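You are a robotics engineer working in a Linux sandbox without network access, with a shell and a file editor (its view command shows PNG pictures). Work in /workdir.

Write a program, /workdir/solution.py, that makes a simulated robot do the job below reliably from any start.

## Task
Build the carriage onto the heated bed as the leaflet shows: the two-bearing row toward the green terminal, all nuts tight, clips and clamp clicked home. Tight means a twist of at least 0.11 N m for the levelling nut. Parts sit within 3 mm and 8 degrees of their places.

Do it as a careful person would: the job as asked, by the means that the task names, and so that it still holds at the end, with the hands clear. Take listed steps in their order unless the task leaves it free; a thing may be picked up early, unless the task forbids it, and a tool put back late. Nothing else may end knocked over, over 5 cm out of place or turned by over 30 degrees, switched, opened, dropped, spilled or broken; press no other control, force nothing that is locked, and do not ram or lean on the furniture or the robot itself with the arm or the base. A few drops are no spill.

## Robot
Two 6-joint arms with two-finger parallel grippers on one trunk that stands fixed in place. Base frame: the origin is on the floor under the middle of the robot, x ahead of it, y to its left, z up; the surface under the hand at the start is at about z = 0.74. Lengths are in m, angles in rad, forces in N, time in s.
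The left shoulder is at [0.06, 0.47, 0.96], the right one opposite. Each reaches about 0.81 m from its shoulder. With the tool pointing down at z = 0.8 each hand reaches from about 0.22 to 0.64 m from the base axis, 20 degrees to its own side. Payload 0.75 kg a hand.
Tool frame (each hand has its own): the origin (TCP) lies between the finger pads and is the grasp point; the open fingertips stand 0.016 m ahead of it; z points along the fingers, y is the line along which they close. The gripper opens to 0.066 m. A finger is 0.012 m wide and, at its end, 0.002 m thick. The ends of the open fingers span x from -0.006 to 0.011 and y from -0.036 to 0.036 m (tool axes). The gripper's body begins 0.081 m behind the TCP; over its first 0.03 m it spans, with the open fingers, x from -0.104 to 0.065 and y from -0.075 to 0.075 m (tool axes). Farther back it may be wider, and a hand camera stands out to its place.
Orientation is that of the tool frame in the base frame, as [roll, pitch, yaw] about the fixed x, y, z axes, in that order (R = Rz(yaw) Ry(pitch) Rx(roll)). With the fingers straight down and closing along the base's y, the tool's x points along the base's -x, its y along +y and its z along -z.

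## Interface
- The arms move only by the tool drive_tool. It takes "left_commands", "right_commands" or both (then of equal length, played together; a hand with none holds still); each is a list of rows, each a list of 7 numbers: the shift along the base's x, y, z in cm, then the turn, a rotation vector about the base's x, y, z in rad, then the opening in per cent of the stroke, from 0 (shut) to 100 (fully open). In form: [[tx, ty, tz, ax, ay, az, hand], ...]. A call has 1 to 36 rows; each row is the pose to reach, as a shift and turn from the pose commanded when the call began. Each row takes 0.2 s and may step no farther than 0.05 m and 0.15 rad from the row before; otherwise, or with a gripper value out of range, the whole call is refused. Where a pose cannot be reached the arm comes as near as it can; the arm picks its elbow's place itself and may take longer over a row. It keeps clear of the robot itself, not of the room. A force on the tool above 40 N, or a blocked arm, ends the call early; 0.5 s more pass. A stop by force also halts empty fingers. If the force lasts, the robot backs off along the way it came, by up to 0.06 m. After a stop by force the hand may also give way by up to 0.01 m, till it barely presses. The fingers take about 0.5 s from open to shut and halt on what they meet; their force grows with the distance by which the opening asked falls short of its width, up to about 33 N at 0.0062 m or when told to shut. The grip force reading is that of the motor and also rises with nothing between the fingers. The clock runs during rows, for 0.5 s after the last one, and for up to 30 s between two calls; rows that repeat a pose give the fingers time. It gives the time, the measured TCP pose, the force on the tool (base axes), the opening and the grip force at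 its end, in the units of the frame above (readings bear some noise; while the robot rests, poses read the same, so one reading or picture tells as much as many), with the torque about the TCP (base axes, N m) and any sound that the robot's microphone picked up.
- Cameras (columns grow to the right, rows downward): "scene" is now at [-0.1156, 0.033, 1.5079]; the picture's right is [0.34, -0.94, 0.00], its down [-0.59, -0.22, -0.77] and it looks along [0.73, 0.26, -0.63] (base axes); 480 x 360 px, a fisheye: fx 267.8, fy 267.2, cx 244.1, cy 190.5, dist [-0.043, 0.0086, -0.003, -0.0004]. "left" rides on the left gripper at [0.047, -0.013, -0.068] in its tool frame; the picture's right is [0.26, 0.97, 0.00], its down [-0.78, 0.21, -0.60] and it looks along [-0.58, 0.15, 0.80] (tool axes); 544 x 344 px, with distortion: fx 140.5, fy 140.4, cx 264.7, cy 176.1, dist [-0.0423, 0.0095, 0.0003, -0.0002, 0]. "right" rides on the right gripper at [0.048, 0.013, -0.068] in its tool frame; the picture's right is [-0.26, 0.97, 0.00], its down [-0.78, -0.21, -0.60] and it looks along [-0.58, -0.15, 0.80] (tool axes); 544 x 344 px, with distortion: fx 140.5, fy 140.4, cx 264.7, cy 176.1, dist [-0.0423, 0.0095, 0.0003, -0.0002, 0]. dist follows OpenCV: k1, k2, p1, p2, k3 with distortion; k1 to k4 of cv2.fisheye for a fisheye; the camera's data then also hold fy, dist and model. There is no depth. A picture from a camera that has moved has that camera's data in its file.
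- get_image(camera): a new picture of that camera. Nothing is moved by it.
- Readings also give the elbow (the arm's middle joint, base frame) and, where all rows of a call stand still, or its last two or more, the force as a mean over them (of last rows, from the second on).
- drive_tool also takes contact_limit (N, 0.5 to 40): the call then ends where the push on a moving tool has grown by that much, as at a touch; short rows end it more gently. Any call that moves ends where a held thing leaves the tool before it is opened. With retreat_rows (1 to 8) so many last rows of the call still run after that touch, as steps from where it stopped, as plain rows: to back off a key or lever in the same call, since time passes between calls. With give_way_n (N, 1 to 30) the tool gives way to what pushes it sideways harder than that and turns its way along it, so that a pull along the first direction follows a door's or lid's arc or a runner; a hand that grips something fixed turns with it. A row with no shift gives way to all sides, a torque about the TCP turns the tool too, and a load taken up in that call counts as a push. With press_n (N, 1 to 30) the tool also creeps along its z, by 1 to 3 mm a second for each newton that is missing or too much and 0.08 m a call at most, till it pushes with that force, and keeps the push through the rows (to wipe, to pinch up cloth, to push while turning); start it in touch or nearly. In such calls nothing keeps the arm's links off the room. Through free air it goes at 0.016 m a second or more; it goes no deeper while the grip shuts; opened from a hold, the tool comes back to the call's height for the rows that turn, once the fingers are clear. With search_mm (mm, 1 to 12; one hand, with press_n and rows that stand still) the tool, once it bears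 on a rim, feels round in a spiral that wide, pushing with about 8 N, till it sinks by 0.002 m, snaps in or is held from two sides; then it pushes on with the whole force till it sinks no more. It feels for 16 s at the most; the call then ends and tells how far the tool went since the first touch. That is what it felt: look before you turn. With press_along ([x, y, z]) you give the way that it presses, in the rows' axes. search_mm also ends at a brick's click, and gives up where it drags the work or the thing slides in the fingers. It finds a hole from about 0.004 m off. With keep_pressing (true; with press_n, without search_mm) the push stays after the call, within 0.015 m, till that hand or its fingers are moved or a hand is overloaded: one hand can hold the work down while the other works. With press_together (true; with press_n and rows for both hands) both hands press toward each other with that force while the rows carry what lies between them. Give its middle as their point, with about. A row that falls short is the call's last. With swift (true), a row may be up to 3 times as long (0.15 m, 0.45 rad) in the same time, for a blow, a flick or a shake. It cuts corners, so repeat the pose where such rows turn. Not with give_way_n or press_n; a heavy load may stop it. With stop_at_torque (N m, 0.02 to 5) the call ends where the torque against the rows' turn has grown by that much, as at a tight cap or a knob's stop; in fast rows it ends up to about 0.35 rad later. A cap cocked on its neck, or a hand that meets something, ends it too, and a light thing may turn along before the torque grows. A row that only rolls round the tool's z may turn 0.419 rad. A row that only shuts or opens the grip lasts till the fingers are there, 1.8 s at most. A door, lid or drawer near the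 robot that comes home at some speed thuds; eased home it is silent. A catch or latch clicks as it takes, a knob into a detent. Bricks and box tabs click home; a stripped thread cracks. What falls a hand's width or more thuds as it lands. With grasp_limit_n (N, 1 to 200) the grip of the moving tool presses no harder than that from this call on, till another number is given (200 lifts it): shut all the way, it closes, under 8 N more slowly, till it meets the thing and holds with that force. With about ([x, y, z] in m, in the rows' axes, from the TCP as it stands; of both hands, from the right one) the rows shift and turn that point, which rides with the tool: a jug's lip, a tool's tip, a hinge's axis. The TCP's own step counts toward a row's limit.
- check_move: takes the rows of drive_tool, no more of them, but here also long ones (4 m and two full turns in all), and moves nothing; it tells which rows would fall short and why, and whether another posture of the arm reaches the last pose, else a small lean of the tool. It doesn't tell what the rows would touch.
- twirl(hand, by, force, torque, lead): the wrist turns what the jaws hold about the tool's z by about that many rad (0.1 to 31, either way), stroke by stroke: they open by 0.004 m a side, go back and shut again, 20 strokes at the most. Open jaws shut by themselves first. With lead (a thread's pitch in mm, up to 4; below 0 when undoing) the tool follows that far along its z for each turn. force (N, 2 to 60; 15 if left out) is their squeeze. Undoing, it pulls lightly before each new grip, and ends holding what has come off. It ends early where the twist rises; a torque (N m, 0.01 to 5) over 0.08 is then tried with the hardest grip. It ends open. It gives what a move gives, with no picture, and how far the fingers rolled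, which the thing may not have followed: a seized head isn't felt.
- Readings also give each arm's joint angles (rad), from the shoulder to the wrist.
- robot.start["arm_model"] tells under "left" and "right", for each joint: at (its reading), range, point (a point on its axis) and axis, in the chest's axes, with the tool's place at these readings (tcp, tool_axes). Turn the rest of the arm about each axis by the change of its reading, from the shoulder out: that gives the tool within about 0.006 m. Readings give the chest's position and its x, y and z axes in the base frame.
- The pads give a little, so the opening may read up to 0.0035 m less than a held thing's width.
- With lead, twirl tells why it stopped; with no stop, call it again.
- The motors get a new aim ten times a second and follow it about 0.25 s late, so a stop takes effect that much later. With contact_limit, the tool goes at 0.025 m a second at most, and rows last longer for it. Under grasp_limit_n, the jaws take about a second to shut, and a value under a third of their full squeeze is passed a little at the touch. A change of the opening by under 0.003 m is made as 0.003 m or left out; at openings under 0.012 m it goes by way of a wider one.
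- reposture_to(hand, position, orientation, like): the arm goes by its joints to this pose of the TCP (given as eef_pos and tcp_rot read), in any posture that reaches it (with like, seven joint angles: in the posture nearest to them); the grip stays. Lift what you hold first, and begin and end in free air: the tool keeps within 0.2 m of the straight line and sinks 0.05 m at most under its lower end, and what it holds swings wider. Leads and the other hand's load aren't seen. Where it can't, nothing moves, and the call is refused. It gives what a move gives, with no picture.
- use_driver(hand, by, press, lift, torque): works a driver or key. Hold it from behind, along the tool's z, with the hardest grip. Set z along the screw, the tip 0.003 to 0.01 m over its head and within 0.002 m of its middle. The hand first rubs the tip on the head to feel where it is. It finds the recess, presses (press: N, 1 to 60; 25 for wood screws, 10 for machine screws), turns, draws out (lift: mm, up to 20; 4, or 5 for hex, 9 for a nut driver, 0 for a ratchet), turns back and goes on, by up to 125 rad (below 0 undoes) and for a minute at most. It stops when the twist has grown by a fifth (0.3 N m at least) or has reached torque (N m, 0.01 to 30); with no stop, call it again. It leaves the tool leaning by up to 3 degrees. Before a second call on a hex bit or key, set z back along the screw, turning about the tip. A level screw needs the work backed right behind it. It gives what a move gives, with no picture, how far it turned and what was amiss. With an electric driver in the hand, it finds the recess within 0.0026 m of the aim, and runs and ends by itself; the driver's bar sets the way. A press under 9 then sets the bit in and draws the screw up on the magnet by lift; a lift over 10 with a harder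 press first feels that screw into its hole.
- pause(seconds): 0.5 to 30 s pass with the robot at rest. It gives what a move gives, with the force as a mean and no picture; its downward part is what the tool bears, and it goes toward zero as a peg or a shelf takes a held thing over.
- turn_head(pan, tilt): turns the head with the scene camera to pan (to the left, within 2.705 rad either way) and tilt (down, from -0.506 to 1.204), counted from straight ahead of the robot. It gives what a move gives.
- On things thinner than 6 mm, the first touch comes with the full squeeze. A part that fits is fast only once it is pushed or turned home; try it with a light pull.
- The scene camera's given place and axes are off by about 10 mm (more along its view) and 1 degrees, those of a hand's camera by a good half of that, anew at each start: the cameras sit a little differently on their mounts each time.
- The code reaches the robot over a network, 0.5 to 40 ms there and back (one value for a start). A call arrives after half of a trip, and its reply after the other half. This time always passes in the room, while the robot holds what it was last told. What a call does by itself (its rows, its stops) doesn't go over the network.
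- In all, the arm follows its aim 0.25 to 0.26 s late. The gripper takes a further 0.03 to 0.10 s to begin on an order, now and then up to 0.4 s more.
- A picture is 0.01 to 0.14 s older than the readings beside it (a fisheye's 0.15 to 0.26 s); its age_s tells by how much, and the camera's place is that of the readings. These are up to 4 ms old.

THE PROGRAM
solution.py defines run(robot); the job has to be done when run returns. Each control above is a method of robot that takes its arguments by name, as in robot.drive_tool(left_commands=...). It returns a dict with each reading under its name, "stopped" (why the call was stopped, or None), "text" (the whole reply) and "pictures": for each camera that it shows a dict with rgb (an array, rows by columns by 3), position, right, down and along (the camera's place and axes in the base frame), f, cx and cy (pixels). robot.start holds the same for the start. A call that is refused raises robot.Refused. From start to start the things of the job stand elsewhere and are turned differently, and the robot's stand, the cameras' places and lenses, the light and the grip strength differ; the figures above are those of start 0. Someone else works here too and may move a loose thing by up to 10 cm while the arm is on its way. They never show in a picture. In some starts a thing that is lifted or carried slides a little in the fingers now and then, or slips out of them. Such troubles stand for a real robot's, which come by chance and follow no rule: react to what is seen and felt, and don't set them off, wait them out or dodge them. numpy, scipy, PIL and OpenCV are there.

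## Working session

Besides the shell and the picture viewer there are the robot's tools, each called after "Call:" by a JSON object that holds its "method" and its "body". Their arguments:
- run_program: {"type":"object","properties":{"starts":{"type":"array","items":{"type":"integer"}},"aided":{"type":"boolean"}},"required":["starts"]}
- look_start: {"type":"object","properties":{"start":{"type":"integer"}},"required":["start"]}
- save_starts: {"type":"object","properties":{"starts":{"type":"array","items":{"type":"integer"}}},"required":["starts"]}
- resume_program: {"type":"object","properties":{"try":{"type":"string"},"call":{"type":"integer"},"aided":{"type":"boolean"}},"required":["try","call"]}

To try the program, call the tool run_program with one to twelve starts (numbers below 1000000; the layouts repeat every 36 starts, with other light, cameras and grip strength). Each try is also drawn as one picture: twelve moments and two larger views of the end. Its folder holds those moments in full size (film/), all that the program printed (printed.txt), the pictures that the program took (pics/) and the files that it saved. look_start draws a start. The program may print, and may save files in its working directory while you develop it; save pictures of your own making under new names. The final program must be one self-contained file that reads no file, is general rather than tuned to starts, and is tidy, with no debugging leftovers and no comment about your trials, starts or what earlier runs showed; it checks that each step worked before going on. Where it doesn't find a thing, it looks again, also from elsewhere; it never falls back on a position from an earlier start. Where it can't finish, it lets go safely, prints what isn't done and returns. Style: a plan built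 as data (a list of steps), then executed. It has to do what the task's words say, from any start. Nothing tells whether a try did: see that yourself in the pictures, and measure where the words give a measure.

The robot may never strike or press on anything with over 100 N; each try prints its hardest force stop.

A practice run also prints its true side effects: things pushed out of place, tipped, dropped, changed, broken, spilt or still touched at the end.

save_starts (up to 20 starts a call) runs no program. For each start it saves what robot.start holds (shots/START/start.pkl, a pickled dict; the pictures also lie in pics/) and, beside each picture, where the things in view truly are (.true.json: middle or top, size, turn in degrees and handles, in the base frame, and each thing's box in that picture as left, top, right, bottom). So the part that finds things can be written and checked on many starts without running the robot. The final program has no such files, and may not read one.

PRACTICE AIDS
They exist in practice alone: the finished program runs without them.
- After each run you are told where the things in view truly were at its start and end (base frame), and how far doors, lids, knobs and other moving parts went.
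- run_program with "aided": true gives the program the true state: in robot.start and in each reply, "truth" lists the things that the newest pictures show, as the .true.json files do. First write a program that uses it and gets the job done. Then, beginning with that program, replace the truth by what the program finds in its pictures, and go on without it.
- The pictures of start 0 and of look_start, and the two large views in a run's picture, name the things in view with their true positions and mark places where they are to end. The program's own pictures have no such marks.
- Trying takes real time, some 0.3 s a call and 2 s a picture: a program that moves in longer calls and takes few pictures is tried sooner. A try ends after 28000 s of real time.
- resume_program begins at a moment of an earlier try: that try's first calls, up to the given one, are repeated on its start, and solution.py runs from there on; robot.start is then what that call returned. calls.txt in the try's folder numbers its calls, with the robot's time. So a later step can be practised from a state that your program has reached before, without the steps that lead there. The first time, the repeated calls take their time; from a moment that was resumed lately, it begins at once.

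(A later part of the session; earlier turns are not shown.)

```bash
cd /workdir; cat src/c_parts.py src/d_arm.py
```

```text
# ---------------------------------------------------------------- shapes of the small parts

def prism(section, low, high, axis=2, tone=1.0):
    """Faces (corners in mm, tone) of an anticlockwise section drawn out along an axis."""
    rings = [np.roll(np.c_[section, np.full(len(section), z)], axis + 1, 1) for z in (low, high)]
    sides = [np.array([rings[0][i - 1], rings[0][i], rings[1][i], rings[1][i - 1]]) for i in range(len(section))]
    return [(face, tone) for face in [rings[0][::-1], rings[1]] + sides]


def disc(radius, count=16, lobes=0.0):
    a = np.arange(count) * 2 * np.pi / count
    return np.c_[np.cos(a), np.sin(a)] * (radius + lobes * np.cos(12 * a))[:, None]


def rectangle(x0, x1, y0, y1):
    return np.array([[x0, y0], [x1, y0], [x1, y1], [x0, y1]], float)


def cloud(faces, step=3.0):
    """Points (m) along the faces' edges and diagonals."""
    lines = [(a, b) for face, _ in faces for i, a in enumerate(face) for b in (face[i - 1], face.mean(0))]
    points = np.concatenate([np.linspace(a, b, int(norm(b - a) / step) + 2) for a, b in lines])
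    return points[np.unique(np.round(points / step * 1.5), axis=0, return_index=True)[1]] / 1000


def redness(rgb):
    r, g, b = np.moveaxis(rgb, -1, 0)
    return r - 1.35 * g


def tealness(rgb):
    r, g, b = np.moveaxis(rgb, -1, 0)
    return np.minimum((g + b) / 2 - 1.45 * r, 4 * g - 3.6 * b)


def yellowness(rgb):
    r, g, b = np.moveaxis(rgb, -1, 0)
    return np.minimum(r, 3 * g - 2 * r) - 1.5 * b


def woodiness(rgb):
    r, g, b = np.moveaxis(rgb, -1, 0)
    return (r > 1.05 * g) & (r < 1.6 * g) & (g > 1.25 * b) & (r > 120)


def greyness(rgb):
    r, g, b = np.moveaxis(rgb, -1, 0)
    return 4 * np.minimum(b - 0.76 * g, r - 0.84 * g)


class Kind:
    """A kind of small part: its faces and colour, and the ways it can lie on the table."""

    def __init__(self, name, count, colour, faces, marks, rests):
        self.name, self.count, self.colour = name, count, colour
        self.points = cloud(faces)
        self.radius = norm(self.points).max()
        self.rests = [Pose((0, 0, TABLE - (self.points @ R[2]).min()), R) for R in map(rot_of, rests)]
        self.layers = np.r_[np.zeros(len(faces)), np.ones(len(marks))]
        faces, tones = zip(*(faces + marks))
        self.corners = np.concatenate(faces) / 1000
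        self.splits = np.cumsum([len(face) for face in faces])[:-1]
        self.middles = np.array([face.mean(0) for face in faces]) / 1000
        normals = np.array([np.cross(face, np.roll(face, -1, 0)).sum(0) for face in faces])
        self.normals = normals / norm(normals)[:, None]
        shades = np.eye(len(faces)) if colour is greyness else np.c_[np.ones(len(faces)), self.normals] * np.c_[list(tones)]
        self.paints = np.pad(np.c_[np.ones(len(faces)), shades], ((1, 0), (0, 0))).astype(np.float32)

    def draw(self, shot, pose, corner, size, fine=4):
        """The part in a window of a picture: per pixel its cover, then the terms of its shading."""
        rays = self.middles - pose.inv() @ shot.pose.p
        uv = np.round(((shot.project(pose @ self.corners) - corner + 0.5) * fine - 0.5) * 16).astype(np.int32)
        outlines = np.split(uv, self.splits)
        labels = np.zeros((size[1] * fine, size[0] * fine), np.uint8)
        for i in np.argsort(self.layers - norm(rays)):
            if rays[i] @ self.normals[i] < 0:
                cv2.fillPoly(labels, [outlines[i]], int(i) + 1, cv2.LINE_8, 4)
        return cv2.resize(self.paints.take(labels, 0), tuple(size), interpolation=cv2.INTER_AREA)

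    def fit(self, shots, pose, motions, stages=((2.0, 0.008), (1.2, 0.005), (0.7, 0.003), (0.7, 0.003))):
        """Move the pose until the drawn part matches the pictures; gives it and the agreement, 0 to 1."""
        x = np.zeros(len(motions))
        for blur, margin in stages:
            windows = [w for w in (Window(self, s, nudged(pose, x @ motions), blur, margin) for s in shots) if w.shown > 0.3]
            if not windows:
                return pose, 0.0

            def errors(x):
                return np.concatenate([w.errors(nudged(pose, x @ motions)) for w in windows])

            steps = 0.0005 * blur / (norm(motions[:, :3]) + self.radius * norm(motions[:, 3:]))
            J = np.stack([(errors(x + e) - errors(x - e)) / 2 for e in np.diag(steps)], 1) / steps
            change = np.linalg.solve(J.T @ J + 0.002 * np.eye(len(x)), -J.T @ errors(x) - 0.002 * x)
            x = x + np.clip(change, -4 * steps, 4 * steps)
        pose = nudged(pose, x @ motions)
        return pose, np.median([w.agreement(pose) for w in windows])


QUARTER = np.pi / 2
CLIP_SECTION = np.array([[14.5, -12], [14.5, 12], [-14.5, 12], [-14.5, -12], [-13, -12], [-11, -10], [-11, 8],
                         [11, 8], [11, -10], [13, -12]])
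SPACER = Kind("spacer", 4, redness, prism(disc(7.5), -9, 9), prism(disc(2.75, 8), -9, 9, tone=0.1)[:2],
              [(0, 0, 0), (0, QUARTER, 0)])
NUT = Kind("nut", 4, redness, prism(disc(7), -8.5, -1.5) + prism(disc(18.9, 24), -1.5, 8.5),
           prism(disc(4, 8), -8.5, 8.5, tone=0.0)[:2], [(0, 0, 0), (0, np.pi, 0)])
BEARING = Kind("bearing", 3, greyness, prism(disc(7.5), -22.5, 22.5, 0), prism(disc(6, 8), -22.5, 22.5, 0, 0.0)[:2],
               [(0, 0, 0), (0, QUARTER, 0)])
CLIP = Kind("clip", 3, tealness, prism(CLIP_SECTION, -7, 7, 0), [],
            [(0, QUARTER, 0), (0, 0, 0), (0, np.pi, 0), (QUARTER, 0, 0)])
CLAMP = Kind("clamp", 1, yellowness, prism(rectangle(-15, 15, -6, 6), -9, 9),
             prism(rectangle(-9, 9, -3.5, 3.5), -9, 0, tone=0.4)[:1] + prism(rectangle(-15, 15, -1.5, 1.5), 0, 9, tone=0.4)[1:2]
             + prism(rectangle(-1.5, 1.5, 2, 9), -15, 15, 0, 0.4)[:2],
             [(QUARTER, 0, 0), (0, 0, 0), (0, np.pi, 0), (0, QUARTER, 0)])
KINDS = [NUT, SPACER, CLIP, CLAMP, BEARING]


# ---------------------------------------------------------------- finding the small parts

def blurred(image, sigma):
    return cv2.GaussianBlur(image.astype(np.float32), (0, 0), sigma).reshape(image.shape)


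class Window:
    """The surroundings of a part in one picture, to be compared with drawings of it."""

    def __init__(self, kind, shot, pose, blur, margin):
        uv = shot.project(pose @ kind.corners)
        margin = int(margin * shot.f[0] / norm(pose.p - shot.pose.p) + 3)
        self.kind, self.shot, self.blur = kind, shot, blur
        self.corner = np.clip(np.floor(uv.min(0)) - margin, 0, shot.size - 4).astype(int)
        end = np.clip(np.ceil(uv.max(0)) + margin + 1, self.corner + 4, shot.size).astype(int)
        self.size, cut = end - self.corner, np.s_[self.corner[1]:end[1], self.corner[0]:end[0]]
        hull = cv2.convexHull(np.round(uv - self.corner).astype(np.int32))
        inner = cv2.fillConvexPoly(np.zeros(self.size[::-1], np.uint8), hull, 1)
        score = kind.colour(shot.rgb[cut])
        if kind is BEARING:
            self.image, around, seen = shot.rgb[cut], cv2.erode(1 - inner, np.ones((3, 3))), ~shot.hidden[cut]
        else:
            self.image, around = score[..., None], cv2.dilate(score, np.ones((3, 3))) < 0
            seen = ~shot.hidden[cut] | (cv2.erode(score, np.ones((3, 3))) > 12)
        weight = [blurred(around[..., None] * a, 2) + 1e-3 * blurred(around[..., None] * a, 9) for a in (self.image, 1)]
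        self.back = weight[0] / (weight[1] + 1e-9)
        self.shown = (seen * inner).sum() / max(cv2.contourArea(hull), inner.sum(), 1)
        self.used = (seen & (cv2.polylines(inner, [hull], True, 1, 2 * margin) > 0))[..., None]
        self.energy = (self.compare(self.back) ** 2).sum()
        self.scale = np.sqrt(self.energy + 20 * self.used.sum() + 1)

    def compare(self, drawn):
        return blurred((np.maximum(drawn, 0) - np.maximum(self.image, 0)) * self.used, self.blur).ravel()

    def errors(self, pose):
        drawn = blurred(self.kind.draw(self.shot, pose, self.corner, self.size), 0.7 if self.kind is BEARING else 1.0)
        behind = (1 - drawn[..., :1]) * self.back
        used = self.used[..., 0] & (drawn[..., 0] > 0.3)
        A = drawn[used, 1:].astype(float)
        shading = np.linalg.solve(A.T @ A + 0.5 * np.eye(A.shape[1]), A.T @ (self.image - behind)[used])
        return self.compare(drawn[..., 1:] @ shading + behind) / self.scale

    def agreement(self, pose):
        return (self.energy / self.scale ** 2 - (self.errors(pose) ** 2).sum()) / max(self.energy / self.scale ** 2, 0.7)


def clearest(shots, point, radius, count, farthest=0.3):
    """The nearest pictures that show a ball round the point."""
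    ball = point + radius * np.r_[np.eye(3), -np.eye(3)[:2], np.zeros((1, 3))]
    near = [s for s in shots if norm(s.pose.p - point) < farthest and s.shows(ball).all()]
    return sorted(near, key=lambda s: norm(s.pose.p - point))[:count]


def sliding(kind, pose):
    """The motions that show in a part which lies on something level."""
    spins = kind in (SPACER, NUT) and abs(pose.R[2, 2]) > 0.9 or kind is BEARING and abs(pose.R[2, 0]) > 0.9
    return leeway(0.01, 0, 0, 0 if spins else 0.3)


def recognise(kind, shots, spot, rests):
    """The best fitting pose of a part near a spot, and its fit."""
    shots = clearest(shots, np.r_[spot, rests[0].p[2]], 0.7 * kind.radius, 4)
    if not shots:
        return None, 0.0
    tried = []
    for rest in rests:
        turns = 1 if len(sliding(kind, rest)) == 2 else 16
        poses = [flat(*spot, a, 0) @ rest for a in np.arange(turns) * 2 * np.pi / turns]
        windows = [Window(kind, s, poses[0], 1.5, 0.012) for s in shots]
        poses.sort(key=lambda pose: -sum(w.agreement(pose) for w in windows))
        tried += [kind.fit(shots, pose, sliding(kind, rest)) for pose in poses[:4]]
    return max(tried, key=lambda t: t[1])


class Map:
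    """A grid over the table, for pictures laid flat on a level plane."""

    STEP = 0.002
    X, Y = np.meshgrid(np.arange(0.16, 0.84, STEP), np.arange(-0.56, 0.56, STEP), indexing="ij")
    XY = np.dstack([X, Y])

    @staticmethod
    def mosaic(shots, z, farthest=0.3):
        """Each cell's median colour over the pictures that show it; the mat's colour where none does."""
        points, layers = np.dstack([Map.XY, 0 * Map.X + z]), []
        for shot in shots:
            near = norm(points - shot.pose.p) < min(farthest, 2.2 * (shot.pose.p[2] - z))
            near[near] = shot.shows(points[near])
            layers.append(np.full(points.shape, 999, np.float32))
            layers[-1][near] = shot.sample(shot.rgb, shot.project(points[near]))
        layers = np.sort(layers, 0)
        count = (layers < 999).sum(0)[None]
        middle = sum(np.take_along_axis(layers, i, 0)[0] for i in ((count - 1) // 2, count // 2)) / 2
        return np.where(count[0] > 0, middle, MAT_COLOUR).astype(np.float32), count[0, ..., 0] > 0


def find_parts(kind, shots, mosaic, region, known, rests=None, least=0.8):
    """Poses of the parts of a kind that lie in a region of the map, apart from known ones; best first."""
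    blobs = cv2.GaussianBlur(np.clip(kind.colour(mosaic), 0, 30), (0, 0), 0.55 * kind.radius / Map.STEP) * region
    for point, radius in known:
        blobs[norm(Map.XY - point[:2]) < radius] = 0
    found = []
    for _ in range(kind.count + 6):
        if blobs.max() < (14 if kind is NUT else 2.5):
            break
        spot = Map.XY.reshape(-1, 2)[np.argmax(blobs)]
        blobs[norm(Map.XY - spot) < 1.5 * kind.radius] = 0
        pose, fit = recognise(kind, shots, spot, rests or kind.rests[:1])
        if fit > least and all(norm((pose.p - other.p)[:2]) > 0.8 * kind.radius for other, _ in found):
            found.append((pose, fit))
    return sorted(found, key=lambda t: -t[1])


# ---------------------------------------------------------------- the bed, the plate and the bearings' rack

SCREWS = np.array([[-0.07, -0.07, 0], [0.07, -0.07, 0], [0.07, 0.07, 0], [-0.07, 0.07, 0]])
CRADLES = np.array([[-0.03, 0.03, 0], [0.03, 0.03, 0], [0, -0.03, 0]])
TERMINAL = rectangle(-15, 15, 70, 82)
H_OUTLINE = np.array([[57, -47.5], [57, -83], [83, -83], [83, 83], [57, 83], [57, 47.5]])
CROSS_OUTLINE = np.array([[10, -11], [10, -4], [26, -4], [26, 4], [10, 4], [10, 11]])


def greenness(rgb):
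    r, g, b = np.moveaxis(rgb, -1, 0)
    return np.minimum(g - 1.7 * b, g - 1.5 * r)


def lightness(rgb):
    return np.clip(greyness(rgb) / 20, 0, 1) * np.clip((rgb[..., 1] - 85) / 25, 0, 1)


def darkness(rgb):
    return np.clip(greyness(rgb) / 8 + 0.5, 0, 1) * np.clip((115 - rgb[..., 1]) / 25, 0, 1)


class Board:
    """A flat thing: patches (outline in mm, colour test, weight) to find it by, and edges to fit it by."""

    def __init__(self, name, top, patches, edges):
        self.name, self.top, self.patches, self.count = name, top, patches, 1
        self.edges = np.concatenate([outline(np.c_[corners, np.full(len(corners), z)] / 1000, 0.012) for corners, z in edges])

    def locate(self, mosaic, region):
        """The best matching place in a mosaic, and how well it matches (0 to 1)."""
        tests = {test: test(mosaic).clip(0, 1).astype(np.float32) for _, test, _ in self.patches}
        best, half = (None, 0.0), 68
        for yaw in np.radians(np.arange(0, 360, 4)):
            stencils = {test: np.zeros((2 * half + 1,) * 2, np.float32) for test in tests}
            for corners, test, weight in self.patches:
                cells = (corners @ rot_z(yaw)[:2, :2].T / 1000 / Map.STEP + half)[:, ::-1]
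                cv2.fillPoly(stencils[test], [np.round(cells * 16).astype(np.int32)], weight, cv2.LINE_8, 4)
            total = sum(stencil.clip(0).sum() for stencil in stencils.values())
            fit = sum(cv2.filter2D(tests[t], -1, stencils[t], borderType=cv2.BORDER_CONSTANT) for t in tests) * region / total
            if fit.max() > best[1]:
                best = (flat(*Map.XY.reshape(-1, 2)[np.argmax(fit)], yaw, self.top), fit.max())
        return best

    def marks(self, shot, pose, reach):
        """Where the picture shows the edges that face away from the camera or lie right under it."""
        ends, world = in_view(shot, pose, self.edges, 0.26, 3)
        outward = np.cross(world[:, 1] - world[:, 0], pose.R[:, 2])
        facing = ((shot.pose.p - world[:, 0]) * outward).sum(1) / norm(outward) / norm(shot.pose.p - world[:, 0])
        keep = shot.shows(world).all(1)
        ends, world, facing = ends[keep], world[keep], facing[keep]
        colours, offsets, normal = shot.profiles(np.sqrt(shot.rgb + 10), world, reach)
        offset, height, _, found = peaks(norm(gaussian_filter1d(colours, 1.5, axis=1, order=1)), offsets)
        weight = np.minimum(height / 0.6, 1) * np.where(facing < 0.1, 1, 0.25)
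        k = found & (height > 0.2)
        return Marks(shot, ends[k].mean(1), world[k].mean(1), offset[k], normal[k], weight[k])

    def fit(self, shots, pose, motions, reaches=(9, 5, 3, 2)):
        """Move the pose until the edges match the pictures; gives it and the share of those in view that do."""
        def errors(x):
            return np.concatenate([m.errors(nudged(pose, x @ motions)) for m in marks])

        x = np.zeros(len(motions))
        for reach in reaches:
            marks = [self.marks(shot, nudged(pose, x @ motions), reach) for shot in shots]
            if sum(len(m.uv) for m in marks) < 12:
                return pose, 0.0
            x = solve(errors, x, np.ones(len(x)), max(0.3, reach / 8), 4)
        found = nudged(pose, x @ motions)
        expected = sum(shot.shows(in_view(shot, found, self.edges, 0.26, 3)[1]).all(1).sum() for shot in shots)
        self.last = marks  #D
        return found, (np.abs(errors(x)) < 0.6).sum() / max(expected, 12)


PLATE_OUTLINE = np.r_[H_OUTLINE, -H_OUTLINE]
CRADLE_OUTLINES = [np.r_[CROSS_OUTLINE, -CROSS_OUTLINE] + 1000 * c[:2] for c in CRADLES]
BED = Board("bed", TABLE + 0.003,
            [(rectangle(-96, 96, -96, 96), darkness, -1), (rectangle(-90, 90, -90, 90), darkness, 1), (TERMINAL, greenness, 10)],
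            [(rectangle(-90, 90, -90, 90), 0)])
PLATE = Board("plate", TABLE + 0.0172,
              [(rectangle(-89, 89, -89, 89), lightness, -0.5), (PLATE_OUTLINE, lightness, 1)]
              + [(c, lightness, -2) for c in CRADLE_OUTLINES] + [(c, darkness, 4) for c in CRADLE_OUTLINES],
              [(PLATE_OUTLINE, 0)])
RACK = Board("rack", TABLE + 0.0045,
             [(rectangle(-68, 68, -34, 34), lightness, -1), (rectangle(-56, 56, -20, 20), lightness, 1)]
             + [(rectangle(x - 7, x + 7, -22, 22), lightness, 1) for x in (-40, 0, 40)],
             [(rectangle(-56, 56, -20, 20), 0)])
# ---------------------------------------------------------------- moving an arm

STROKE = 0.066
TRAVEL = TABLE + 0.095                                       # the tool's height on its way over the table
PLAY = np.array([3.5, 12.0, 8.0, 2.0, 3.0, 5.5]) * 1e-3      # half of each joint's dead band
STIFFNESS = np.array([43, 125, 110, 78, 37, 10.4])
ROLL = np.eye(6)[5]
TIP = np.array([0.003, 0, 0.016])
FINGER = np.array([[16, -3, 9, 2], [0, -11, 11, 8], [-20, -18, 15, 16.5], [-48, -26, 26, 25], [-76, -28, 28, 30]])
BODY = np.concatenate([cloud(prism(rectangle(*block[:4]), *block[4:]), 12) for block in (
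    (-28, 28, -75, 75, -110, -76), (20, 66, -25, 25, -110, -70),
    (-120, -20, -46, 46, -140, -94), (-40, 40, -40, 40, -240, -110))])


def finger(opening, sign):
    """Points on a finger in the tool's frame; FINGER holds z, least x, greatest x and thickness in mm."""
    z = np.arange(16, -77, -4.0)
    x0, x1, thick = (np.interp(-z, -FINGER[:, 0], FINGER[:, i]) for i in (1, 2, 3))
    return np.concatenate([np.c_[x0 + a * (x1 - x0), sign * (500 * opening + b * thick), z]
                           for a in (0, 0.25, 0.5, 0.75, 1) for b in (0, 1)]) / 1000


def fingers(*openings):
    return np.concatenate([finger(opening, sign) for opening in openings for sign in (-1, 1)])


class Trouble(Exception):
    """A step did not work out."""


def jacobian(side, q):
    here = forward(side, q).p
    return np.array([forward(side, q + 1e-6 * e).p - here for e in np.eye(6)]).T / 1e-6


def sag(q):
    """How far its own weight pulls each joint off its aim."""
    fore = rot_y(q[1] + q[2])
    wrist = fore @ rot_z(q[3])
    hand = wrist @ rot_y(q[4]) @ rot_z(q[5])
    along, across = np.cross(UP, hand[:, 2]), np.cross(UP, hand[:, 0])
    return 1e-3 * np.array([0, 27.1 * np.sin(q[1] + 0.196) + 4.0 * fore[0, 2], 9.4 * fore[0, 2] + 1.5 * along[1],
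                            (6.4 * along + 2.1 * across) @ fore[:, 2], (4.4 * along + 1.5 * across) @ wrist[:, 1],
                            -16.5 * across @ hand[:, 2]])


def margin_of(q):
    """How far the joints stay from their limits and the wrist from lying straight; negative if out of reach."""
    if q is None:
        return -1.0
    return min((np.minimum(q - JOINT_LOW, JOINT_HIGH - q) * [1, 2.5, 1, 1, 1, 1]).min(), q[4] - 0.25)


def drive(robot, aims, **options):
    """Send joint aims, a list for each arm, as the rows of one call; gives why it stopped."""
    reply = robot.drive_tool(**{arm.side + "_commands": arm.rows(aims[arm]) for arm in aims}, **options)
    for arm in aims:
        arm.take(reply)
        arm.aim = aims[arm][-1].copy()
        if "is now the measured one" in reply["text"]:
            arm.aim, arm.play = arm.joints.copy(), np.clip(sag(arm.joints), -PLAY, PLAY)
    if reply["stopped"] or reply.get("heard"): say("   !", robot.n, reply["stopped"], reply.get("heard"), "is now the measured one" in reply["text"])  #D
    return reply["stopped"]


class Arm:
    """One arm, steered in true poses through its calibration and the sag and play of its joints."""

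    def __init__(self, robot, side):
        self.robot, self.side, self.sign = robot, side, np.sign(SHOULDER[side][1])
        self.rig = Calibration(side, robot.start["pictures"][side], read_pose(robot.start, side))
        self.opening, self.play, self.bias = STROKE, np.zeros(6), np.zeros(6)
        self.load, self.hold, self.sounds = None, None, ""
        self.take(robot.start)
        self.aim = inverse(side, Pose(forward(side, self.joints - sag(self.joints)).p, DOWN))

    def take(self, reply):
        q = inverse(self.side, read_pose(reply, self.side))
        if q is None:
            mirror = -self.sign
            q = np.array(reply[self.side + "_joint angles"])[[0, 1, 3, 4, 5, 6]] * [mirror, 1, 1, mirror, 1, mirror]
        self.joints, self.width = q, reply[self.side + "_width"]
        self.force = np.array(reply[self.side + "_ft_force"])
        self.twist = -np.dot(reply[self.side + "_ft_torque"], self.pose.R[:, 2])
        self.sounds += str(reply.get("heard") or "")

    @property
    def pose(self):
        return self.rig.tool(self.joints)

    def outward(self, point):
        d = point - SHOULDER[self.side]
        return np.arctan2(d[1], d[0])

    def slack(self, pose):
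        return margin_of(self.rig.joints_for(pose))

    def strain(self, pose):
        """How awkward it is to come down from the travel height to this pose."""
        q = self.rig.joints_for(pose)
        slack = margin_of(q) if margin_of(q) < 0.06 else min(margin_of(q), self.slack(above(pose)))
        return np.inf if slack < 0.06 else 4 * max(0, 0.4 - slack) ** 2 + 0.08 * q[3] ** 2

    def joints_for(self, pose):
        q = self.rig.joints_for(pose)
        if q is None:
            raise Trouble("a pose is out of reach")
        return q

    def rows(self, aims):
        start, poses = forward(self.side, self.aim), [forward(self.side, q) for q in aims]
        return [[*(100 * (pose.p - start.p)), *vector_of(pose.R @ start.R.T).round(7),
                 100 * min(1.0, self.opening / STROKE)] for pose in poses]

    def drive(self, aims, **options):
        return drive(self.robot, {self: aims}, **options)

    def route(self, start, goal, step):
        """Joint values along a straight line with an even turn and lean; failing that, by the joints, kept aloft."""
        first, last = self.rig.joints_for(start), self.joints_for(goal)
        first = self.joints if first is None else first
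        a, b = (Rotation.from_matrix(pose.R @ DOWN).as_euler("ZYX") for pose in (start, goal))
        short = wrap(b[0] - a[0])
        for turn in (short, short - np.sign(short) * 2 * np.pi):
            change = np.r_[turn, (b - a)[1:]]
            count = int(max(1, np.ceil(norm(goal.p - start.p) / step), np.ceil(norm(change) / 0.11)))
            path = [self.rig.joints_for(Pose(start.p + s * (goal.p - start.p),
                                             Rotation.from_euler("ZYX", a + s * change).as_matrix() @ DOWN))
                    for s in np.arange(1, count + 1) / count]
            least = min(0.02, margin_of(first), margin_of(last)) - 0.001
            if all(margin_of(q) > least for q in path) and np.abs(np.diff([first] + path, axis=0)).max() < 0.7:
                return path
        shape = np.r_[BODY, fingers(self.opening), self.hold @ self.load.kind.points if self.load else BODY]
        floor = min((pose @ shape)[:, 2].min() for pose in (start, goal))
        path = list(np.linspace(first, last, int(np.abs(last - first).sum() / 0.11) + 2)[1:])
        for i, pose in enumerate(map(self.rig.tool, path[:-1])):
            lifted = self.rig.joints_for(pose.raised(max(0, floor - (pose @ shape)[:, 2].min())))
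            path[i] = lifted if margin_of(lifted) > 0 and np.abs(lifted - path[i]).max() < 0.7 else path[i]
        say("   joint route", self.side, first, last)  #D
        return path

    def aims(self, path):
        """The aims that lead along joint values, taking up each joint's play where it turns back."""
        here, aims = self.aim + sag(self.aim) - self.play, [self.aim]
        for q in path:
            self.play, here = np.clip(self.play + 6 * (q - here), -PLAY, PLAY), q
            aim = q - sag(q) + self.play
            a, b = forward(self.side, aims[-1]), forward(self.side, aim)
            rows = int(max(norm(b.p - a.p) / 0.04, norm(vector_of(b.R @ a.R.T)) / 0.135)) + 1
            aims += list(np.linspace(aims[-1], aim, rows + 1)[1:])
        return aims[1:]

    def follow(self, path, rest=0):
        aims = self.aims(path)
        aims += aims[-1:] * rest
        for i in range(0, len(aims), 36):
            stopped = self.drive(aims[i:i + 36])
            if stopped:
                raise Trouble(f"the {self.side} arm was {stopped}")

    def move(self, *goals, step=0.03, rest=0):
        """Through free air along straight lines."""
        path, start = [], self.pose
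        for goal in goals:
            if norm(goal.p - start.p) + norm(vector_of(goal.R @ start.R.T)) > 1e-4:
                path, start = path + self.route(start, goal, step), goal
        self.follow(path or [self.joints], rest)

    def travel(self, goal, **options):
        """Up to the travel height, across, and down."""
        here = above(self.pose)
        self.move(here if self.slack(here) > -0.05 else here.shifted(-0.02 * heading(self.outward(here.p))),
                  above(goal), goal, **options)

    def dip(self, goal, run_up=0.008):
        """Come down on the goal, each joint from the same side every time."""
        heights = np.r_[run_up + 0.006, np.linspace(run_up, 0, int(np.ceil(run_up / 0.006)) + 1)]
        path = [self.joints_for(goal.raised(h)) + self.bias for h in heights]
        path[0] = path[0] - [0.008, 0, 0.01 * np.sign(path[-1][2] - path[-2][2]), 0.006, 0, 0.01]
        here, over = self.pose, self.rig.tool(path[0])
        rise = [self.joints_for(here.raised(over.p[2] - here.p[2]))] if here.p[2] < over.p[2] - 0.003 else []
        self.follow(rise + self.route(self.rig.tool(rise[0]) if rise else here, over, 0.03) + path)

    def rehearse(self, goal, times=1):
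        """Dip in free air to learn the bias that the next dips have to make up for."""
        self.bias = np.zeros(6)
        for i in range(times):
            self.dip(goal)
            self.bias = self.bias + np.clip(self.joints_for(goal) - self.joints, -0.04, 0.04) / (i + 1)

    def lower(self, goal):
        """Go on from a dip in a straight line."""
        here = self.rig.tool(self.aim + sag(self.aim) - self.play - self.bias)
        self.follow([q + self.bias for q in self.route(here, goal, 0.005)])

    def press(self, force):
        """Lean down on what is touched by about that much more."""
        harder = jacobian(self.side, self.joints).T @ (-0.6 * force * UP) / STIFFNESS
        return self.drive([self.aim + harder / 2, self.aim + harder])

    def relax(self, play=0.0):
        """Aim at where the arm is, so that it no longer presses."""
        self.play = play * self.play
        aim = self.joints - sag(self.joints) + self.play
        self.drive(list(np.linspace(self.aim, aim, int(np.abs(aim - self.aim).sum() / 0.08) + 2)[1:]))

    def roll(self, angle, **options):
        """Turn the last joint alone, to that angle."""
        by = angle - self.aim[5]
        return self.drive(list(np.linspace(self.aim, self.aim + by * ROLL, int(abs(by) / 0.4) + 2)[1:]), **options)

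    def grip(self, opening, force=200):
        self.opening = opening
        self.drive([self.aim], grasp_limit_n=force)
        return self.width

    def look(self, mat=None):
        picture = self.robot.get_image(camera=self.side)["pictures"][self.side]
        shot = Shot(picture, self.rig.camera(self.joints), self.joints)
        for sign in (-1, 1):
            shot.hide(self.pose @ finger(self.width, sign))
        if mat:
            shot.balance(mat)
        return shot


def above(pose):
    return pose.raised(max(0, TRAVEL - pose.p[2]))
```

```bash
cd /workdir; cat src/e_bench.py
```

```text
# ---------------------------------------------------------------- how each part is held and where it belongs

LEANS = [0, 0.2, -0.2, 0.4, -0.4, 0.6, -0.6, 0.72, -0.72]
ALL_ROUND = [k * QUARTER + lean for k in range(4) for lean in LEANS]
ALONG_X, ALONG_Y, ALONG_Z = rot_z(QUARTER), np.eye(3), rot_of((QUARTER, 0, 0))
WIDE, NARROW = 0.015, 0.007                                  # the fingers' extra opening to take and to let go
Grasp = namedtuple("Grasp", "tool width opening wide narrow")


def pinches(closing, width, height, leans, depth=lambda lean: 0, aside=0):
    """Tool poses in a part's frame, the fingertips that deep beyond a point at a height on its z axis."""
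    tools = [Pose((0, aside, height), closing @ rot_y(-lean) @ DOWN) @ Pose([0, 0, depth(lean)] - TIP) for lean in leans]
    opening = width + min(WIDE, 0.009 + width / 2)
    shapes = fingers(width, opening), fingers(width, width + NARROW)
    return [Grasp(tool, width, opening, *shapes) for tool in tools]


def down_to(below):
    """The depth at which a fingertip's lowest corner lies that far below the point."""
    return lambda lean: (below - 0.006 * abs(np.sin(lean))) / np.cos(lean)


def turns(axis, count, flip=None):
    rounds = [Pose(R=rot_of(np.multiply(axis, 2 * np.pi * k / count))) for k in range(count)]
    return rounds + ([Pose(R=rot_of(np.multiply(flip, np.pi))) @ pose for pose in rounds] if flip else [])


class Fitting:
    """How a kind of part is mounted. Its seats lie on a base; one that is off catches on a rim above its seat."""

    def __init__(self, base, seats, height, rim, symmetries, grasps, regrasps=(), force=200, clicks=False):
        self.base, self.rim, self.symmetries, self.force, self.clicks = base, rim, symmetries, force, clicks
        self.seats = [Pose(seat).raised(height) for seat in seats]
        self.grasps, self.mounting = [*grasps, *regrasps], range(len(grasps))


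MIDDLE = [np.zeros(3)]
NUT_TRAVEL = 0.0045
FITTINGS = {
    SPACER: Fitting(BED, SCREWS, 0.009, 0.037, turns(UP, 16, (1, 0, 0)),
                    pinches(ALONG_Y, 0.015, 0, LEANS + [0.85], down_to(0.0055))),
    PLATE: Fitting(BED, MIDDLE, 0.022, 0.018, [Pose()],
                   [grasp for closing in (ALONG_Y, rot_z(np.pi))
                    for grasp in pinches(closing, 0.004, 0.003, np.arange(-0.6, 0.65, 0.1), down_to(0.002))]),
    NUT: Fitting(BED, SCREWS, 0.036, 0.0095, turns(UP, 16),
                 pinches(ALONG_Y, 0.039, 0.0035, LEANS + [0.85], down_to(0.006))),
    BEARING: Fitting(PLATE, CRADLES, 0.0115, 0.006, turns((1, 0, 0), 32, (0, 0, 1)),
                     pinches(ALONG_X, 0.045, 0, [0], lambda lean: 0.001), force=20),
    CLIP: Fitting(PLATE, CRADLES, 0.012, 0.009, turns(UP, 2), pinches(ALONG_Y, 0.029, 0.003, ALL_ROUND),
                  pinches(ALONG_X, 0.014, 0.007, ALL_ROUND) + pinches(ALONG_Z, 0.024, 0, ALL_ROUND, aside=0.0125)
                  + pinches(ALONG_Z.T, 0.024, 0, ALL_ROUND, aside=0.0125), clicks=True),
    CLAMP: Fitting(PLATE, MIDDLE, 0.009, 0.006, turns(UP, 2), pinches(ALONG_X, 0.030, 0.002, ALL_ROUND),
                   pinches(ALONG_Y, 0.012, 0.002, ALL_ROUND) + pinches(ALONG_Z, 0.018, 0, ALL_ROUND)
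                   + pinches(ALONG_Z.T, 0.018, 0, ALL_ROUND), clicks=True)}


# ---------------------------------------------------------------- what stands on the table

def slab(x0, x1, y0, y1, z=0):
    return np.c_[rectangle(x0, x1, y0, y1), np.full(4, z)] / 1000


BED_SLAB, REST_SLAB, RACK_SLAB = slab(-90, 90, -90, 90, 1), slab(-50, 50, -50, 50, -3), slab(-56, 56, -20, 20)
PLATE_SLABS = [slab(-57, 57, -47.5, 47.5), slab(57, 83, -83, 83), slab(-83, -57, -83, 83)]
BED_FIXTURES = [slab(-15, 15, 70, 82, 11)] + [slab(-2, 2, -2, 2, 37) + screw for screw in SCREWS]
PLATE_FIXTURES = [slab(-7, 7, -2, 2, 6)] + [cradle + block for cradle in CRADLES
                                            for block in (slab(-26, 26, -4, 4, 9), slab(-10, 10, -14, 14, 9), slab(-10, 10, -10, 10, 13))]
RACK_SEATS = [flat(x, 0, QUARTER, 0.0075) for x in (-0.04, 0, 0.04)]
PLATE.points, PLATE.radius, PLATE.rests = np.concatenate(PLATE_SLABS) - 0.003 * UP, 0.118, [flat(0, 0, 0, PLATE.top)]


class Part:
    """A part of the carriage; `seat` is the number of the seat that it is mounted on."""

    def __init__(self, kind, pose, seat=None):
        self.kind, self.pose, self.seat = kind, pose, seat
        self.moves, self.inspected, self.tight = 0, False, False


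def cells(points):
    return (points[..., :2] - Map.XY[0, 0]) / Map.STEP


def at(layer, points):
    i, j = np.moveaxis(np.clip(np.round(cells(points)), 0, np.array(Map.X.shape) - 1).astype(int), -1, 0)
    return layer[i, j]


def heights_of(solids):
    """The map of the tops of convex solids, each given by points."""
    heights = np.zeros(Map.X.shape, np.float32)
    for points in sorted(solids, key=lambda points: points[:, 2].max()):
        hull = cv2.convexHull(np.round(16 * cells(points)[:, ::-1]).astype(np.int32))
        cv2.fillConvexPoly(heights, hull, float(points[:, 2].max()), cv2.LINE_4, 4)
    return heights


def room_around(solids):
    """The map of the distances to the nearest solid."""
    return cv2.distanceTransform((heights_of(solids) == 0).astype(np.uint8), cv2.DIST_L2, 5) * Map.STEP


class Bench:
    """What is known of the things on the table."""

    def __init__(self, mat):
        self.mat, self.bed, self.rest, self.rack, self.plate, self.parts = mat, None, None, None, None, []

    def base(self, kind):
        return self.bed if FITTINGS[kind].base is BED else self.plate.pose

    def seat(self, kind, number):
        return self.base(kind) @ FITTINGS[kind].seats[number]

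    def loose(self, kind=None):
        return [part for part in self.parts if part.seat is None and kind in (None, part.kind)]

    def mounted(self, kind=None):
        return [part for part in self.parts if part.seat is not None and kind in (None, part.kind)]

    def empty_seats(self, kind):
        return sorted(set(range(len(FITTINGS[kind].seats))) - {part.seat for part in self.mounted(kind)})

    def shift_base(self, board, pose):
        """Note that the bed or the mounted plate, and so all that is built on it, is at this pose."""
        change = pose @ (self.bed if board is BED else self.plate.pose).inv()
        self.bed = change @ self.bed
        for part in self.mounted():
            part.pose = change @ part.pose

    def on_mat(self, points, margin=0.0):
        return (np.abs((self.mat.inv() @ points)[..., :2] - MAT_SIZE / 2) < MAT_SIZE / 2 + margin).all(-1)

    def solids(self, without=None, beside=None):
        """All solids, apart from one part and from the small ones that are centred on a point."""
        slabs = [self.bed @ BED_SLAB, self.rest @ REST_SLAB, self.rack @ RACK_SLAB]
        slabs += [self.plate.pose @ points for points in PLATE_SLABS if self.plate is not without]
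        small = [self.bed @ points for points in BED_FIXTURES]
        small += [self.plate.pose @ points for points in PLATE_FIXTURES if self.plate is not without]
        small += [part.pose @ part.kind.points for part in self.parts if part not in (without, self.plate)]
        return slabs + [points for points in small if beside is None or norm((points.mean(0) - beside)[:2]) > 0.008]


class Relief:
    """Judges how tight the room is for a gripper."""

    def __init__(self, mat, solids):
        heights = heights_of(solids)
        grown = [cv2.dilate(heights, cv2.getStructuringElement(cv2.MORPH_ELLIPSE, (n, n))) for n in (3, 9)]
        self.layers, self.to_mat = np.dstack([heights] + grown), mat.inv()

    def crowding(self, tool, shape):
        body = (tool @ BODY) - 0.005 * UP
        points = np.r_[tool @ shape, body]
        touching, tight, near = (at(self.layers, points) - points[:, 2:]).max(0)
        if touching > 0.002 or points[:, 2].min() < TABLE + 0.001:
            return np.inf
        x, y, z = (self.to_mat @ body).T
        beyond = np.maximum(x - MAT_SIZE[0], np.abs(y - MAT_SIZE[1] / 2) - MAT_SIZE[1] / 2 - 0.04)
        return (np.clip(tight / 0.004, 0, 1.2) + 0.3 * np.clip(near / 0.005, 0, 1)
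                + 8 * max(0, (2.5 * beyond - z).max()))


# ---------------------------------------------------------------- planning the moves of parts

Move = namedtuple("Move", "cost arm grasp pick place")
SIGHT = np.array([-0.47, 0, 0.88])                           # from a hand's camera to what the hand holds
DETOUR = 0.9                                                 # the cost of putting a part down on the way


def options(arms, relief, kind, pose, grasps=None, mounting=False):
    """For each arm and grasp that can serve a part at this pose, the least cost and the tool's pose."""
    fitting, found = FITTINGS[kind], {}
    turned = [pose @ symmetry for symmetry in fitting.symmetries]
    for number, frame in product(range(len(fitting.grasps)) if grasps is None else grasps, turned):
        grasp = fitting.grasps[number]
        tool = frame @ grasp.tool
        if -tool.R[2, 2] < np.cos(0.87) or abs(tool.R[2, 1]) > 0.12:
            continue
        slant = 0.5 * (1 - tool.R[2, 2] ** 2) + 0.6 * mounting * (1 - (tool.R[2] @ SIGHT) ** 2)
        costs = {arm: arm.strain(tool) + slant for arm in arms}
        costs = {arm: cost for arm, cost in costs.items() if cost < found.get((arm, number), [np.inf])[0]}
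        crowding = relief.crowding(tool, grasp.narrow if mounting else grasp.wide) if costs else np.inf
        for arm, cost in costs.items():
            if cost + crowding < found.get((arm, number), [np.inf])[0]:
                found[arm, number] = (cost + crowding, tool)
    return found


def ways_to_take(arms, bench, part):
    return options(arms, Relief(bench.mat, bench.solids(None, part.pose.p)), part.kind, part.pose)


def ways_to_mount(arms, bench, kind, pose):
    return options(arms, Relief(bench.mat, bench.solids(None, pose.p)), kind, pose, FITTINGS[kind].mounting, True)


def cheapest(kind, picks, places):
    moves = [Move(picks[key][0] + places[key][0], key[0], FITTINGS[kind].grasps[key[1]], picks[key][1], places[key][1])
             for key in picks if key in places]
    return min(moves, key=lambda move: move.cost, default=Move(np.inf, None, None, None, None))


def free_spots(bench, part, keep_free, count=6):
    """Places on the mat with room around them, spread out, the handier ones first."""
    room = room_around(bench.solids(part) + keep_free)
    points = np.dstack([Map.XY, 0 * Map.X])[::5, ::5].reshape(-1, 3)
    points = points[bench.on_mat(points, -0.03) & (at(room, points) > part.kind.radius + 0.012)]
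    reach = np.min([norm((points - shoulder)[:, :2]) for shoulder in SHOULDER.values()], 0)
    costs = (norm((points - part.pose.p)[:, :2]) + np.abs(points[:, 1]) + 4 * np.maximum(0, np.abs(reach - 0.45) - 0.08)
             + 15 * np.maximum(0, part.kind.radius + 0.04 - at(room, points)))
    spots = []
    for point in points[np.argsort(costs)]:
        if len(spots) < count and all(norm(point - spot) > 0.06 for spot in spots):
            spots.append(point)
    return spots


def plan_set_down(arms, bench, part, picks, places=None, keep_free=()):
    """The best move to a free spot, from where the part can go on to one of the places, if any are given."""
    kind, relief = part.kind, Relief(bench.mat, bench.solids(part))
    spots = [bench.rest.p * [1, 1, 0]] if kind is PLATE else free_spots(bench, part, list(keep_free))
    grasps = sorted({number for _, number in [*picks, *(places or [])]})
    best = Move(np.inf, None, None, None, None)
    for (rank, spot), rest in product(enumerate(spots), kind.rests[:2] if places else kind.rests[:1]):
        for turn in turns(UP, 1 if len(sliding(kind, rest)) == 2 else 4 if kind is PLATE else 12):
            pose = Pose(spot, turn.R @ (bench.rest.R if kind is PLATE else np.eye(3))) @ rest
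            there = options(arms, relief, kind, pose, grasps)
            move = cheapest(kind, picks, there)
            onward = min(cheapest(kind, there, places).cost, 4) if places else 0
            cost = move.cost + onward + 0.04 * rank + DETOUR
            best = move._replace(cost=cost) if cost < best.cost else best
    return best


def plan_mounting(arms, bench, kind):
    """The next part of a kind, its move, and the seat that this leads to (None if it is only set down anew)."""
    parts, seats = bench.loose(kind), bench.empty_seats(kind)
    if not parts:
        raise Trouble(f"no {kind.name} is in sight")
    picks = [ways_to_take(arms, bench, part) for part in parts]
    places = [ways_to_mount(arms, bench, kind, bench.seat(kind, seat)) for seat in seats]
    moves = [[cheapest(kind, a, b) for b in places] for a in picks]
    costs = np.array([[min(move.cost, 4) if a else 9 for move in row] for row, a in zip(moves, picks)])
    i, k = min(zip(*linear_sum_assignment(costs)), key=lambda pair: costs[pair])
    move, seat = moves[i][k], seats[k]
    if move.cost > DETOUR + 0.6 and picks[i] and places[k]:
        detour = plan_set_down(arms, bench, parts[i], picks[i], places[k])
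        move, seat = (detour, None) if detour.cost + 0.3 * parts[i].moves < move.cost else (move, seat)
    if move.arm is None:
        raise Trouble(f"no way was found to move a {kind.name}")
    return parts[i], move, seat


# ---------------------------------------------------------------- planning where the bed is worked on

UPRIGHT_REACH = 0.59                                         # from a shoulder, with the fingers straight down
BED_RIM = outline(BED_SLAB, 0.01)[:, 0]
SCREW_GRASPS = (pinches(ALONG_Y, 0.004, 0.031, [0.4, 0.6, 0.8], down_to(0.006))
                + pinches(rot_z(np.pi), 0.004, 0.031, [-0.25, -0.45, -0.65], down_to(0.006)))
Haul = namedtuple("Haul", "path grips")


def screw_reach(bed):
    return np.min([norm((bed @ SCREWS - shoulder)[:, :2]) for shoulder in SHOULDER.values()], 0)


def reserved(path):
    """What the bed sweeps on its path, and some room for the hands around its end."""
    return [pose @ BED_SLAB for pose in path] + [path[-1] @ slab(-98, 98, -98, 98)]


def in_the_way(bench, path):
    room = room_around(reserved(path))
    return [part for part in bench.loose() if part.kind not in (PLATE, BEARING)
            and at(room, part.pose @ part.kind.points).min() < 0.01]


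def screw_grips(arm, relief, points):
    """The costs and the tool's poses for leading a screw's top along points."""
    grips = []
    for grasp, aside in product(SCREW_GRASPS, (0.3, -0.3, 0.7, -0.7)):
        tools = [flat(*point[:2], arm.outward(points.mean(0)) + aside, point[2]) @ grasp.tool for point in points]
        grips.append((max(arm.strain(tool) + relief.crowding(tool, grasp.wide) for tool in tools[::4]), tools))
    return [grip for grip in grips if grip[0] < np.inf]


def gap_between(a, b):
    return cKDTree(a @ BODY).query(b @ BODY)[0].min()


def plan_haul(arms, bench):
    """A path for the bed to where every nut can be turned from above, with a screw for each hand to lead it by."""
    bed, tall = bench.bed, np.concatenate(BED_FIXTURES)
    low_room = room_around([bench.rest @ REST_SLAB, bench.rack @ RACK_SLAB])
    hand_room = room_around([bench.rack @ slab(-40, 40, -20, 20)])
    high_room = room_around([bench.plate.pose @ points for points in PLATE_SLABS if bench.plate.seat is None])
    loose = np.array([part.pose.p for part in bench.loose() if part.kind not in (PLATE, BEARING)]).reshape(-1, 3)
    square, hauls = bed.yaw - wrap(bed.yaw, QUARTER), []
    for x, y, turn in product(np.arange(0.33, 0.47, 0.01), np.arange(-0.14, 0.15, 0.01), np.arange(-0.6, 0.65, 0.1)):
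        goal = flat(x, y, square + turn, bed.p[2])
        reach, overhang = screw_reach(goal).max(), -0.02 - (bench.mat.inv() @ (goal @ BED_SLAB))[:, 0].min()
        if reach > UPRIGHT_REACH or overhang > 0.045:
            continue
        for bend in (1, 0.6, 1.7, 0.35, 3):
            shares = np.linspace(0, 1, 13)
            path = [flat(*(bed.p + (goal.p - bed.p) * [s ** max(1, bend), s ** max(1, 1 / bend), 0])[:2], bed.yaw + s * wrap(goal.yaw - bed.yaw), bed.p[2])
                    for s in shares]
            gaps = np.array([min(at(low_room, pose @ BED_RIM).min(), at(high_room, pose @ tall).min()) for pose in path])
            if (gaps >= np.minimum(0.008, gaps[0] - 0.002 + 0.01 * shares)).all():
                crowd = (np.min([np.abs(pose.inv() @ loose)[:, :2].max(1) for pose in path], 0) < 0.115).sum()
                hauls.append((2 * norm(goal.p - bed.p) + 0.5 * abs(wrap(goal.yaw - bed.yaw)) + 0.15 * crowd + 4 * abs(y)
                              + 25 * max(0, reach - 0.565) + 20 * max(0, overhang) + 30 * max(0, 0.02 - gaps[4:].min())
                              + 80 * max(0, 0.03 - at(hand_room, goal @ BED_RIM).min()), path))
                break
    relief = Relief(bench.mat, [points for points in bench.solids() if (np.abs(bed.inv() @ points)[:, :2] > 0.093).any()])
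    plate_picks = ways_to_take(arms, bench, bench.plate)
    for _, path in sorted(hauls, key=lambda haul: haul[0])[:60]:
        plate_places = options(arms, Relief(bench.mat, []), PLATE, path[-1] @ FITTINGS[PLATE].seats[0])
        if bench.plate.seat is None and cheapest(PLATE, plate_picks, plate_places).cost > 2:
            continue
        tracks = [np.array([pose @ screw for pose in path]) for screw in SCREWS]
        pairs = [(tracks[i], tracks[k]) for i, k in product(range(4), repeat=2)
                 if (i - k) % 2 and ((tracks[i] - tracks[k])[:, 1] * arms[0].sign).min() > 0.06]
        choices = [choice for pair in pairs for choice in product(*map(screw_grips, arms, [relief] * 2, pair))]
        for (_, one), (_, other) in sorted(choices, key=lambda choice: choice[0][0] + choice[1][0]):
            if min(map(gap_between, one[::4], other[::4])) > 0.04:
                return Haul(path, [one, other])
    raise Trouble("no way was found to draw the bed nearer")
```

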